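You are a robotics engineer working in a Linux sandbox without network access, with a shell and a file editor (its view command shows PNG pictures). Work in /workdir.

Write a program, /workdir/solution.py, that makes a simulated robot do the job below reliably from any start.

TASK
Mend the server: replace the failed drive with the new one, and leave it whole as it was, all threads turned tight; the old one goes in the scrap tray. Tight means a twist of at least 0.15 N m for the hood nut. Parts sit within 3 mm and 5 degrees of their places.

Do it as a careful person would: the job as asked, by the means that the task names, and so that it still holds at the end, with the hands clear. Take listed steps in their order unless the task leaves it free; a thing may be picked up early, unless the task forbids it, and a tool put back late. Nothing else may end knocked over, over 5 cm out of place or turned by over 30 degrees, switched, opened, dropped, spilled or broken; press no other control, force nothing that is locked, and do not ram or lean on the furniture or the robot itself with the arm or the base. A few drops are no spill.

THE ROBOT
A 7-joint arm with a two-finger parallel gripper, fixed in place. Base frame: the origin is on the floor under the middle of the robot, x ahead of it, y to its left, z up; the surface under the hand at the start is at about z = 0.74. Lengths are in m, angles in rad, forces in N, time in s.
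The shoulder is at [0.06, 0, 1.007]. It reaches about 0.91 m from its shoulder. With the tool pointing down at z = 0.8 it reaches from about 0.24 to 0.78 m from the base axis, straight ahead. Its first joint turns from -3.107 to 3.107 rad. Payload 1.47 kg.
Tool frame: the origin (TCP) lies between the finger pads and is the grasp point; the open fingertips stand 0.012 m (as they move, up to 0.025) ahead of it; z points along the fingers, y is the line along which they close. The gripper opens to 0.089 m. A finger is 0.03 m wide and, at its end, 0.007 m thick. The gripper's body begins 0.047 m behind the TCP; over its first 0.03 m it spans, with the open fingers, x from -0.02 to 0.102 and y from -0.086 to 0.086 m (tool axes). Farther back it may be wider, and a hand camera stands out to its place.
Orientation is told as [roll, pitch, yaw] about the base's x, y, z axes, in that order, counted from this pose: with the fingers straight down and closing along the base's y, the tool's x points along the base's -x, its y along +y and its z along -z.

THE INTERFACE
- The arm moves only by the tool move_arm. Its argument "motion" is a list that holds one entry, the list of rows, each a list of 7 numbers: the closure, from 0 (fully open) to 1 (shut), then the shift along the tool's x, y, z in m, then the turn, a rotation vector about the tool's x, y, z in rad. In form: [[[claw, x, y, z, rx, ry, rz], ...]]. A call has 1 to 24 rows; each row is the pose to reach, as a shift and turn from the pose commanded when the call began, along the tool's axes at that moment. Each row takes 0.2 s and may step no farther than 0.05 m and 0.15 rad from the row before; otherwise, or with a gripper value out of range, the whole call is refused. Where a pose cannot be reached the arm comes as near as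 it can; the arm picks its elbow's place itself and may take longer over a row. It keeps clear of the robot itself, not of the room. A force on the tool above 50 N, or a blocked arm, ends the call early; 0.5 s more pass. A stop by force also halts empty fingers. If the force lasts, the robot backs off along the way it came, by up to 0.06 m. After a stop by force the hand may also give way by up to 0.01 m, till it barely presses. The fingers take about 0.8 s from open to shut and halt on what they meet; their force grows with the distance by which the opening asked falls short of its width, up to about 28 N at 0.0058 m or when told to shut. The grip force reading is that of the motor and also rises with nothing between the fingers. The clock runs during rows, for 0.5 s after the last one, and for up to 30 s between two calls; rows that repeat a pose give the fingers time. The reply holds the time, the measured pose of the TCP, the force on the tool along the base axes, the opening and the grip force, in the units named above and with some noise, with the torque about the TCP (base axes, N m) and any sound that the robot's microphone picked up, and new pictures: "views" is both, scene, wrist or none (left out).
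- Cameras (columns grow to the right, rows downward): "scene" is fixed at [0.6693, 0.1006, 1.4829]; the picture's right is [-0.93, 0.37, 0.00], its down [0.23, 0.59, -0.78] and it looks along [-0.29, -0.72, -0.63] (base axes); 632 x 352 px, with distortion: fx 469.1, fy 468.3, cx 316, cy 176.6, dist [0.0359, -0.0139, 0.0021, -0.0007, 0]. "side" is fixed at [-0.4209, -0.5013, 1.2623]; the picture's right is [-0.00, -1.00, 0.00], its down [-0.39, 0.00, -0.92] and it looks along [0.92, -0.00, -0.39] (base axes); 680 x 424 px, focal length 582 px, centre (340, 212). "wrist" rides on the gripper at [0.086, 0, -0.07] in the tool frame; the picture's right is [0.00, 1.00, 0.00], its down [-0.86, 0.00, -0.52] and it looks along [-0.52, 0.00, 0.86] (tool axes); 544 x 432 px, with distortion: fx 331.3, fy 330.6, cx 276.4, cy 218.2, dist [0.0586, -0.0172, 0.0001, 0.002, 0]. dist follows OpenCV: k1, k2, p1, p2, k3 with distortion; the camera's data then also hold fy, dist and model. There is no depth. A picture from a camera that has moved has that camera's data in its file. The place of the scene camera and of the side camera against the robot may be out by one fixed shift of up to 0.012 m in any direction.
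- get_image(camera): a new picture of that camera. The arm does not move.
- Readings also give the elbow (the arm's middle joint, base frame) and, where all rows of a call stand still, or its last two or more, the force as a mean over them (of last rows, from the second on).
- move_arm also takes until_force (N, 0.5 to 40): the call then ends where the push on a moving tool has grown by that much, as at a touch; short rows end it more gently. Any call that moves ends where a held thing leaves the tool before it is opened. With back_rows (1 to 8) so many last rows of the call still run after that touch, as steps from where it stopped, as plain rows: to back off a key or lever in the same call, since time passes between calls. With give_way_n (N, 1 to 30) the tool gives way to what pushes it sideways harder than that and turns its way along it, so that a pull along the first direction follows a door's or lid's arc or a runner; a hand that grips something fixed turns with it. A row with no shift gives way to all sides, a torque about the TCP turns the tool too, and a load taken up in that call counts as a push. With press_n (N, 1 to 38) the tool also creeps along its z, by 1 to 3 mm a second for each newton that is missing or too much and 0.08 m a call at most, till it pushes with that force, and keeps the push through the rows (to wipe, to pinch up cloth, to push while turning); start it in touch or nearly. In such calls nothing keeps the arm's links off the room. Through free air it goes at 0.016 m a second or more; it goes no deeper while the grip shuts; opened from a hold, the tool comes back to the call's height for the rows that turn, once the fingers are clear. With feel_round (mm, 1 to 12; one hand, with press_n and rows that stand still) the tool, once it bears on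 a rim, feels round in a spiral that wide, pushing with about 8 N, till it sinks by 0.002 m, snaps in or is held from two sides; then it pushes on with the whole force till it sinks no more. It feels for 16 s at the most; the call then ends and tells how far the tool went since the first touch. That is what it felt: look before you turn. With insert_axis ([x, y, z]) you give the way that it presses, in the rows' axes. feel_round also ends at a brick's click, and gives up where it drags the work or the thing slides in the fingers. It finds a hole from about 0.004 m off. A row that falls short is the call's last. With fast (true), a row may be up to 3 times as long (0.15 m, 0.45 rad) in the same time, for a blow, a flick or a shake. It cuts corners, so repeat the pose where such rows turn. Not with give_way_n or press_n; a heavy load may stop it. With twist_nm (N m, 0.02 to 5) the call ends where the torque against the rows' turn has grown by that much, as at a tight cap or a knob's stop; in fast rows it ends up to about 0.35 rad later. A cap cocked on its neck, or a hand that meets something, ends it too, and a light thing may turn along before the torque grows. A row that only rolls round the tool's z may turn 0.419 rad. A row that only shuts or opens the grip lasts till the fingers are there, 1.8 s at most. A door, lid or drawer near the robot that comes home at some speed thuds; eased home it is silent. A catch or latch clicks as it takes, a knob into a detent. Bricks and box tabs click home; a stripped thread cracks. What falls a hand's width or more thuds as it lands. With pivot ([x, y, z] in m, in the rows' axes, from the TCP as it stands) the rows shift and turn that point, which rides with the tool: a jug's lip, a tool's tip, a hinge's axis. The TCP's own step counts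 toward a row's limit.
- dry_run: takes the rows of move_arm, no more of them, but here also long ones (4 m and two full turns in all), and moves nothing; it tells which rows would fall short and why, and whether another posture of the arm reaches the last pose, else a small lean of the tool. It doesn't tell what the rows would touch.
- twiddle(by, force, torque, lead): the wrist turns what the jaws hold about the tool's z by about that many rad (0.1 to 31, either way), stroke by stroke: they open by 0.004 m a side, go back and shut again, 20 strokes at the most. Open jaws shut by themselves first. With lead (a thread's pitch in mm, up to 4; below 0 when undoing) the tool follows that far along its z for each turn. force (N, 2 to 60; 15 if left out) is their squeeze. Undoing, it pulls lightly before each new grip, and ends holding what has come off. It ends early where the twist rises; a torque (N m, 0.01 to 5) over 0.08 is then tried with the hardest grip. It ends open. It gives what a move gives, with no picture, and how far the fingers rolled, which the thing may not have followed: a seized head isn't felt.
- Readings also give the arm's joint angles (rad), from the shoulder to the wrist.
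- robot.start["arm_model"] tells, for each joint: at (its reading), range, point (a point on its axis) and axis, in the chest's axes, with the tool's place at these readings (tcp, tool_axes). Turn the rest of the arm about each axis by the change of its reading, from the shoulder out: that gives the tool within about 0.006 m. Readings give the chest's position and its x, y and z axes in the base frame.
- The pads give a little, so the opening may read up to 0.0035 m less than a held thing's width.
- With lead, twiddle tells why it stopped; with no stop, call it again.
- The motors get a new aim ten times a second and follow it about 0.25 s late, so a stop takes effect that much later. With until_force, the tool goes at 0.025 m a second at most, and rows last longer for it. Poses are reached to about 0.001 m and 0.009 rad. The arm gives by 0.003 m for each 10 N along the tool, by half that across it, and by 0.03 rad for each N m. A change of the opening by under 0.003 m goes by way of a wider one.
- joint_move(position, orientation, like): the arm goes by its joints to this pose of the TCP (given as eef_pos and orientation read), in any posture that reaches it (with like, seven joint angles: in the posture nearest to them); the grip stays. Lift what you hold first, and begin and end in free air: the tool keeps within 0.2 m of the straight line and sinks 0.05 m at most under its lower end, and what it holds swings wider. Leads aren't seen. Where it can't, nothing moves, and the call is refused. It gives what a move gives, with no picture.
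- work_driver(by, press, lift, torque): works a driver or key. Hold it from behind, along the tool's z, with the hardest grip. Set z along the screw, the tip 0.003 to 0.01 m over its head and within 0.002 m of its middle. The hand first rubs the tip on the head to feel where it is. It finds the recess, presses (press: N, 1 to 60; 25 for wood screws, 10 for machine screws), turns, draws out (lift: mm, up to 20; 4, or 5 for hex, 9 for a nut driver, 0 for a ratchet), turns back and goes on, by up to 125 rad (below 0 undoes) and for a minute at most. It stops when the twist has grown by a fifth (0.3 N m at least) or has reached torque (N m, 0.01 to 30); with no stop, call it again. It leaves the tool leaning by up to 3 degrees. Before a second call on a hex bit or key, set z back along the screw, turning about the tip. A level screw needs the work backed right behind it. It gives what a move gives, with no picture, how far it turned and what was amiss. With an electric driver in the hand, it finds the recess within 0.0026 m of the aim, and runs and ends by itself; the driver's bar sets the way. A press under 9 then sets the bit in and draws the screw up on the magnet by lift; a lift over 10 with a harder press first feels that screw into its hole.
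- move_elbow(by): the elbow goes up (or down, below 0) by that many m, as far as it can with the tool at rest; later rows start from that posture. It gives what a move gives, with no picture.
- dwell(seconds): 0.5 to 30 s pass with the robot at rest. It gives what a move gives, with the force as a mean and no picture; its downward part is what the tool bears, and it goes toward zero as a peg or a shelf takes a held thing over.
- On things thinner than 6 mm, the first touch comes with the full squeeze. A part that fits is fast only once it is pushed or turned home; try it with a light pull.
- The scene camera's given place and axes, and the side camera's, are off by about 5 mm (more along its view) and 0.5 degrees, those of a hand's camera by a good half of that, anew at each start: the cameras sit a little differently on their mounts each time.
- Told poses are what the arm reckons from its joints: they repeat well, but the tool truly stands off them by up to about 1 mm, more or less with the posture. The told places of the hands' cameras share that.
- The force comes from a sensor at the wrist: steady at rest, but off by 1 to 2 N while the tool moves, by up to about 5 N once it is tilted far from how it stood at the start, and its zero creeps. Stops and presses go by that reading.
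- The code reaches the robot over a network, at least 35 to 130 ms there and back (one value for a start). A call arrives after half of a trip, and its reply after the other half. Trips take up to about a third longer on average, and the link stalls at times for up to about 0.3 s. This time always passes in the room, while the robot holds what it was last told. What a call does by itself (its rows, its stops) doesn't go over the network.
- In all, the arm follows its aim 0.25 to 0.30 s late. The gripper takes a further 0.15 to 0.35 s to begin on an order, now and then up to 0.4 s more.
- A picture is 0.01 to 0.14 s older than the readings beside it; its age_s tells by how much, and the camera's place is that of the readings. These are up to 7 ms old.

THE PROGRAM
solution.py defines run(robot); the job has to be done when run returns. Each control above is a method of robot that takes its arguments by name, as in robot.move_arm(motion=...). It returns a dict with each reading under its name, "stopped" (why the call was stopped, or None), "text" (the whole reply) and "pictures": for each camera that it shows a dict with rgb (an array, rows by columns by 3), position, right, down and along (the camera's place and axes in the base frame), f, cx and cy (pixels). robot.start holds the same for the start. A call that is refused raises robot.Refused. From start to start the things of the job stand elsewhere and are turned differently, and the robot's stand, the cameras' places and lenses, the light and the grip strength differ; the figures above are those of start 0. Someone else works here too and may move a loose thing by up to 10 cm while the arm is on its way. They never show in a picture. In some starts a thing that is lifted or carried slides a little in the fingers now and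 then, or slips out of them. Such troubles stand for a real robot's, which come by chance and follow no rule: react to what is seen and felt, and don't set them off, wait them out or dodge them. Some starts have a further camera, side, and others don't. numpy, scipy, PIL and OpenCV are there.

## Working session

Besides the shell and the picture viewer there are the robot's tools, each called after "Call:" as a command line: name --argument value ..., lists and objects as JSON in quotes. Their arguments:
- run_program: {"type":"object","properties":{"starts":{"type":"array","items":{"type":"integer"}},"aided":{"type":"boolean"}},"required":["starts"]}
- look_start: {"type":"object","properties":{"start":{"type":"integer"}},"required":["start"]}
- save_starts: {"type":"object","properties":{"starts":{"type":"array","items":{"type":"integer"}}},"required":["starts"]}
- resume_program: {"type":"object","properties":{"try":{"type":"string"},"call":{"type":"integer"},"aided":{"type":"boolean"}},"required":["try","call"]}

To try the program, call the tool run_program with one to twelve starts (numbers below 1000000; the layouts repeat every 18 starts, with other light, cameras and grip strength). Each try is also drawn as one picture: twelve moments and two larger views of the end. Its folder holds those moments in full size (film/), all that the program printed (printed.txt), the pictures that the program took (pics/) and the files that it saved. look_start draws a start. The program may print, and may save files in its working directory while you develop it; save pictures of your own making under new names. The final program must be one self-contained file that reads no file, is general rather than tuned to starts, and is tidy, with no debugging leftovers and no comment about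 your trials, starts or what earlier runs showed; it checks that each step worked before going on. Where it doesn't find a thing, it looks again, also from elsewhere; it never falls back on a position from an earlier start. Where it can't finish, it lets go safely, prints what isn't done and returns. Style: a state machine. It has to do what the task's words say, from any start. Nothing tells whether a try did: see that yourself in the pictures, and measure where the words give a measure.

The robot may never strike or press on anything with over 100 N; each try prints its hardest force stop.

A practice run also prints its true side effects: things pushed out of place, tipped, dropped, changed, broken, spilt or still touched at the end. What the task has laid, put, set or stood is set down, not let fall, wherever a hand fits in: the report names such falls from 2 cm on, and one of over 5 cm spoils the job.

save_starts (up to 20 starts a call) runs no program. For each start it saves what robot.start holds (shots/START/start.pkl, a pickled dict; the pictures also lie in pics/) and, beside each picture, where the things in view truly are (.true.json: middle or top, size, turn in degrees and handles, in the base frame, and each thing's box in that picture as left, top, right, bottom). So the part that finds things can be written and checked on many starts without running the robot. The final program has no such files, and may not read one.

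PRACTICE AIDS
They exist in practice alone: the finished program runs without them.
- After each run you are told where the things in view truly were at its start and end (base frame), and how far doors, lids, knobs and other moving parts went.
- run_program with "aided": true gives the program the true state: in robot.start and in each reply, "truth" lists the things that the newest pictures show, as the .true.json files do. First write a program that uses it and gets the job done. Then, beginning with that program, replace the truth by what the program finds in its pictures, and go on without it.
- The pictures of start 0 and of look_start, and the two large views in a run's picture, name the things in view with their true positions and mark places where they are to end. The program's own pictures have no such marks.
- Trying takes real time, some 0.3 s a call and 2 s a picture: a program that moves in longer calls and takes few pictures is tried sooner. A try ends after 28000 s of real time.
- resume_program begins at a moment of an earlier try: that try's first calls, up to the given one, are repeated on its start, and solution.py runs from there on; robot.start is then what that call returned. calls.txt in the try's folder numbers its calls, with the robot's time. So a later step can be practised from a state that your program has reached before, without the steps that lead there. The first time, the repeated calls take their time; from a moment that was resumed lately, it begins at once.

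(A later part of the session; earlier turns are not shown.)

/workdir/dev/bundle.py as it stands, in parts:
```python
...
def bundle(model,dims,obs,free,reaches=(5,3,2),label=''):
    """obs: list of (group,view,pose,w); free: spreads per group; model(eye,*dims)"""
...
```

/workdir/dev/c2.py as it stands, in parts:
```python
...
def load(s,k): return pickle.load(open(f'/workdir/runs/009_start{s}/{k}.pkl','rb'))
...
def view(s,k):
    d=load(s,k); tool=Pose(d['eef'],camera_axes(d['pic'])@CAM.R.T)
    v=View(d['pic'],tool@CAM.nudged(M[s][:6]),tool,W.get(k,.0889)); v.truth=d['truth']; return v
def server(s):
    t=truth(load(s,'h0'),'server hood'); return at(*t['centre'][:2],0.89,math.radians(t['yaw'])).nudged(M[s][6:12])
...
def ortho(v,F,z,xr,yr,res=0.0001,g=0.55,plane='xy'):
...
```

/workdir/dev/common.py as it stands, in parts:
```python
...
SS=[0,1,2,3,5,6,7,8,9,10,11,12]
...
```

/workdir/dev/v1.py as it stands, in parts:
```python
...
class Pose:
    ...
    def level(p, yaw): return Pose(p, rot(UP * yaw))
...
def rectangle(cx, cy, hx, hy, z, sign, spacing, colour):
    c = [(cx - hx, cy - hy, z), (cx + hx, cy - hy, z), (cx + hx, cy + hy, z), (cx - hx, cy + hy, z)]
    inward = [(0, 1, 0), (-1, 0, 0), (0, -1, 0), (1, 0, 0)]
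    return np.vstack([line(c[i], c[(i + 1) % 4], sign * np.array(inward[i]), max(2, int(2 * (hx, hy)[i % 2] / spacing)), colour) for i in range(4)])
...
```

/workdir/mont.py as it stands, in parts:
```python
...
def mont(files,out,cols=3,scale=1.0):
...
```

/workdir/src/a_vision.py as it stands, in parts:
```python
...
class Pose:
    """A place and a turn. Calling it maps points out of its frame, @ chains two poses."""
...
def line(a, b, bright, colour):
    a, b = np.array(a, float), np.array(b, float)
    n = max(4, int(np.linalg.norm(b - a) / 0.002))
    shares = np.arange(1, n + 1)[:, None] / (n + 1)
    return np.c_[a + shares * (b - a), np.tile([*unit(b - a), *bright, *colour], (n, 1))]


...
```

View /workdir/tmp/m1.png

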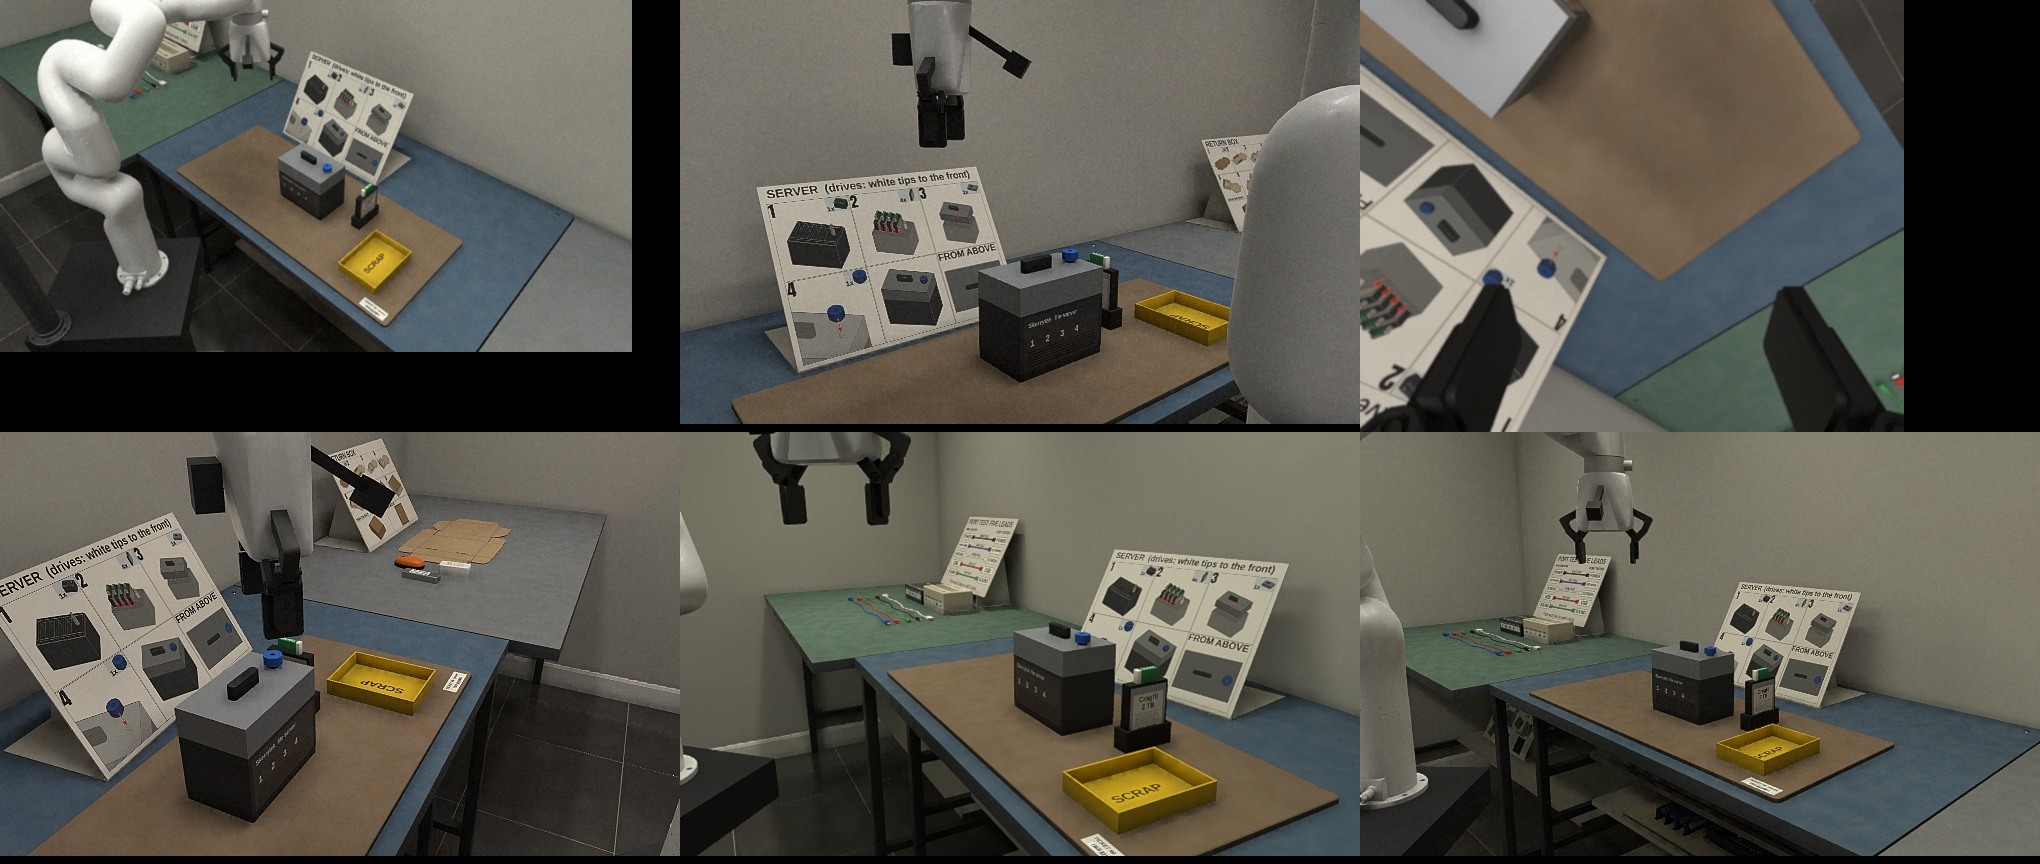

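```bash
cd /workdir && cat > dev/u3.py <<'E'
from bundle import *
def plate(eye,hy,top,bot):
    x=0.0085*np.sign(eye[0]); c=[(x,-hy,top),(x,hy,top),(x,hy,bot),(x,-hy,bot)]; inw=[(0,0,-1),(0,-1,0),(0,0,1),(0,1,0)]
    return np.vstack([line(c[i],c[(i+1)%4],inw[i],20,GREY) for i in range(4)])
obs=[]
for s in SS:
    F=server(s); v=view(s,'o3'); obs.append((s,v,F@Pose([-.002,0,.884+.125]),.04))
bundle(plate,dict(hy=.035,top=-.025,bot=-.115),obs,[.001,.001,.001,0,.05,0],(8,5,3,2),label='plate held')
obs=[]
for s in SS:
    F=server(s); obs.append((s,view(s,'t0'),F@Pose([.17,.04,.872]),.089)); obs.append((s,view(s,'h3'),F@Pose([.17,.04,.872]),.089))
def tr(eye,hx,hy,z,col): return rectangle(0,0,hx,hy,z,1,0.00401,col)
for name,col in [('G-B',GREEN-BLUE),('G',GREEN),('R',RED),('R-B',RED-BLUE)]:
    obs=[]
    for s in SS:
        t=[t for t in load(s,'t0')['truth'] if t['name']=='scrap tray' and 'top' in t][0]
        for k in ['t0','t4']: obs.append((s,view(s,k),Pose.level([*t['top'][:2],.776],server(s).yaw),.089 if k=='t0' else .055))
    bundle(lambda e,hx,hy,z:tr(e,hx,hy,z,col),dict(hx=.058,hy=.078,z=0),obs,[.001,.001,0,0,0,.01],label=name)
ims=[]
for s in [1,2,3,5,6,9,11,12]:
    for k in ['m3','m4','g0']:
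        ims.append(ortho(view(s,k),server(s)@Pose([.06,0,.9028]),0,(-.012,.012),(-.012,.016),0.0001,g=1))
mont(ims,'/workdir/tmp/m1.png',6)
for s in range(18):
    st=pickle.load(open(f'/workdir/shots/{s}/start.pkl','rb')); p=st['pictures']['scene']; a=np.array(p['position'])+np.array(p['along'])*(0.74-p['position'][2])/p['along'][2]
    import json,glob
    f=glob.glob(f'/workdir/shots/{s}/**/*scene*.true.json',recursive=True)[0]; J=json.load(open(f)); J=J if isinstance(J,list) else J.get('things',J)
    c=np.array([t for t in J if t['name']=='server hood'][0]['centre'])
    print(s,a[:2],c[:2],'along %.2f out %.2f'%((c[0]+c[1])/2**.5,(c[0]-c[1])/2**.5))
E
cd dev && python u3.py
```

```text
plate held {'hy': 34.09, 'top': -24.91, 'bot': -113.98} med 0.083 1011
   [[-0.2, -1.3, -0.5, 0.8], [0.2, 0.4, -3.2, -0.5], [-0.4, -0.8, 0.3, -1.1], [0.5, -0.2, 0.5, 3.1], [-0.0, 1.1, -0.4, 1.3], [0.2, -1.2, -0.6, -1.6], [-0.4, 0.3, 0.3, -0.0], [-0.3, 0.1, 0.3, 0.4], [0.3, -1.2, 0.7, 0.2], [-0.0, 0.1, 0.2, 2.0], [-0.9, 0.4, 0.2, 0.1], [1.0, -0.5, -0.2, 3.4]]
G-B {'hx': 58.28, 'hy': 78.39, 'z': -0.33} med 0.184 3002
   [[0.4, -0.4, 158.6], [-0.0, -0.7, 0.9], [-0.4, 0.1, 0.0], [0.4, 0.1, -0.6], [0.5, -0.8, -0.4], [0.1, 0.2, -0.1], [0.4, -0.1, 1.6], [0.6, -0.2, 22.7], [0.6, 0.2, 0.4], [0.2, 0.5, 0.2], [0.2, 1.1, 1.3], [-0.5, 0.0, 0.9]]
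G {'hx': 58.21, 'hy': 78.22, 'z': -0.2} med 0.192 2873
   [[-0.3, 0.7, 64.4], [-0.0, -0.7, 1.2], [-0.4, 0.2, 0.4], [0.4, 0.2, -1.0], [0.5, -0.6, -0.1], [0.1, 0.2, -0.2], [0.4, -0.1, 1.4], [0.6, -0.2, 22.6], [0.5, 0.3, 0.1], [0.2, 0.5, 0.3], [0.2, 0.4, 1.5], [-0.5, 0.1, 0.9]]
R {'hx': 58.2, 'hy': 78.22, 'z': -0.21} med 0.191 3017
   [[0.3, -0.1, 159.3], [-0.0, -0.7, 1.2], [-0.4, 0.2, 0.3], [0.4, 0.2, -1.0], [0.5, -0.6, -0.1], [0.1, 0.2, -0.2], [0.4, -0.0, 1.4], [0.6, -0.2, 22.7], [0.5, 0.3, 0.1], [0.2, 0.5, 0.4], [0.2, 0.4, 1.5], [-0.5, 0.1, 0.8]]
R-B {'hx': 58.28, 'hy': 78.39, 'z': -0.28} med 0.18 2949
   [[0.3, -0.3, 159.0], [-0.0, -0.7, 1.0], [-0.4, 0.0, 0.0], [0.4, 0.1, -0.8], [0.5, -0.8, -0.3], [0.1, 0.1, -0.1], [0.4, -0.1, 1.6], [0.6, -0.2, 22.7], [0.6, 0.2, 0.4], [0.2, 0.5, 0.3], [0.2, 1.0, 1.3], [-0.5, 0.0, 0.8]]
0 [ 0.33 -0.75] [ 0.41 -0.48] along -0.05 out 0.62
1 [ 0.26 -0.77] [ 0.44 -0.51] along -0.05 out 0.67
2 [ 0.41 -0.46] [ 0.3  -0.44] along -0.10 out 0.52
3 [ 0.58 -0.47] [ 0.44 -0.51] along -0.05 out 0.67
4 [ 0.45 -0.45] [ 0.41 -0.41] along 0.00 out 0.57
5 [ 0.47 -0.52] [ 0.44 -0.51] along -0.05 out 0.67
6 [ 0.56 -0.45] [ 0.48 -0.48] along 0.00 out 0.67
7 [ 0.3  -0.64] [ 0.44 -0.37] along 0.05 out 0.57
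8 [ 0.51 -0.42] [ 0.44 -0.44] along 0.00 out 0.62
9 [ 0.52 -0.38] [ 0.48 -0.48] along 0.00 out 0.67
10 [ 0.48 -0.39] [ 0.48 -0.41] along 0.05 out 0.62
11 [ 0.38 -0.8 ] [ 0.51 -0.44] along 0.05 out 0.67
12 [ 0.4  -0.55] [ 0.41 -0.48] along -0.05 out 0.62
13 [ 0.35 -0.72] [ 0.48 -0.41] along 0.05 out 0.62
14 [ 0.28 -0.68] [ 0.41 -0.41] along 0.00 out 0.57
15 [ 0.35 -0.61] [ 0.48 -0.41] along 0.05 out 0.62
16 [ 0.23 -0.64] [ 0.41 -0.34] along 0.05 out 0.52
17 [ 0.45 -0.36] [ 0.34 -0.41] along -0.05 out 0.52
```

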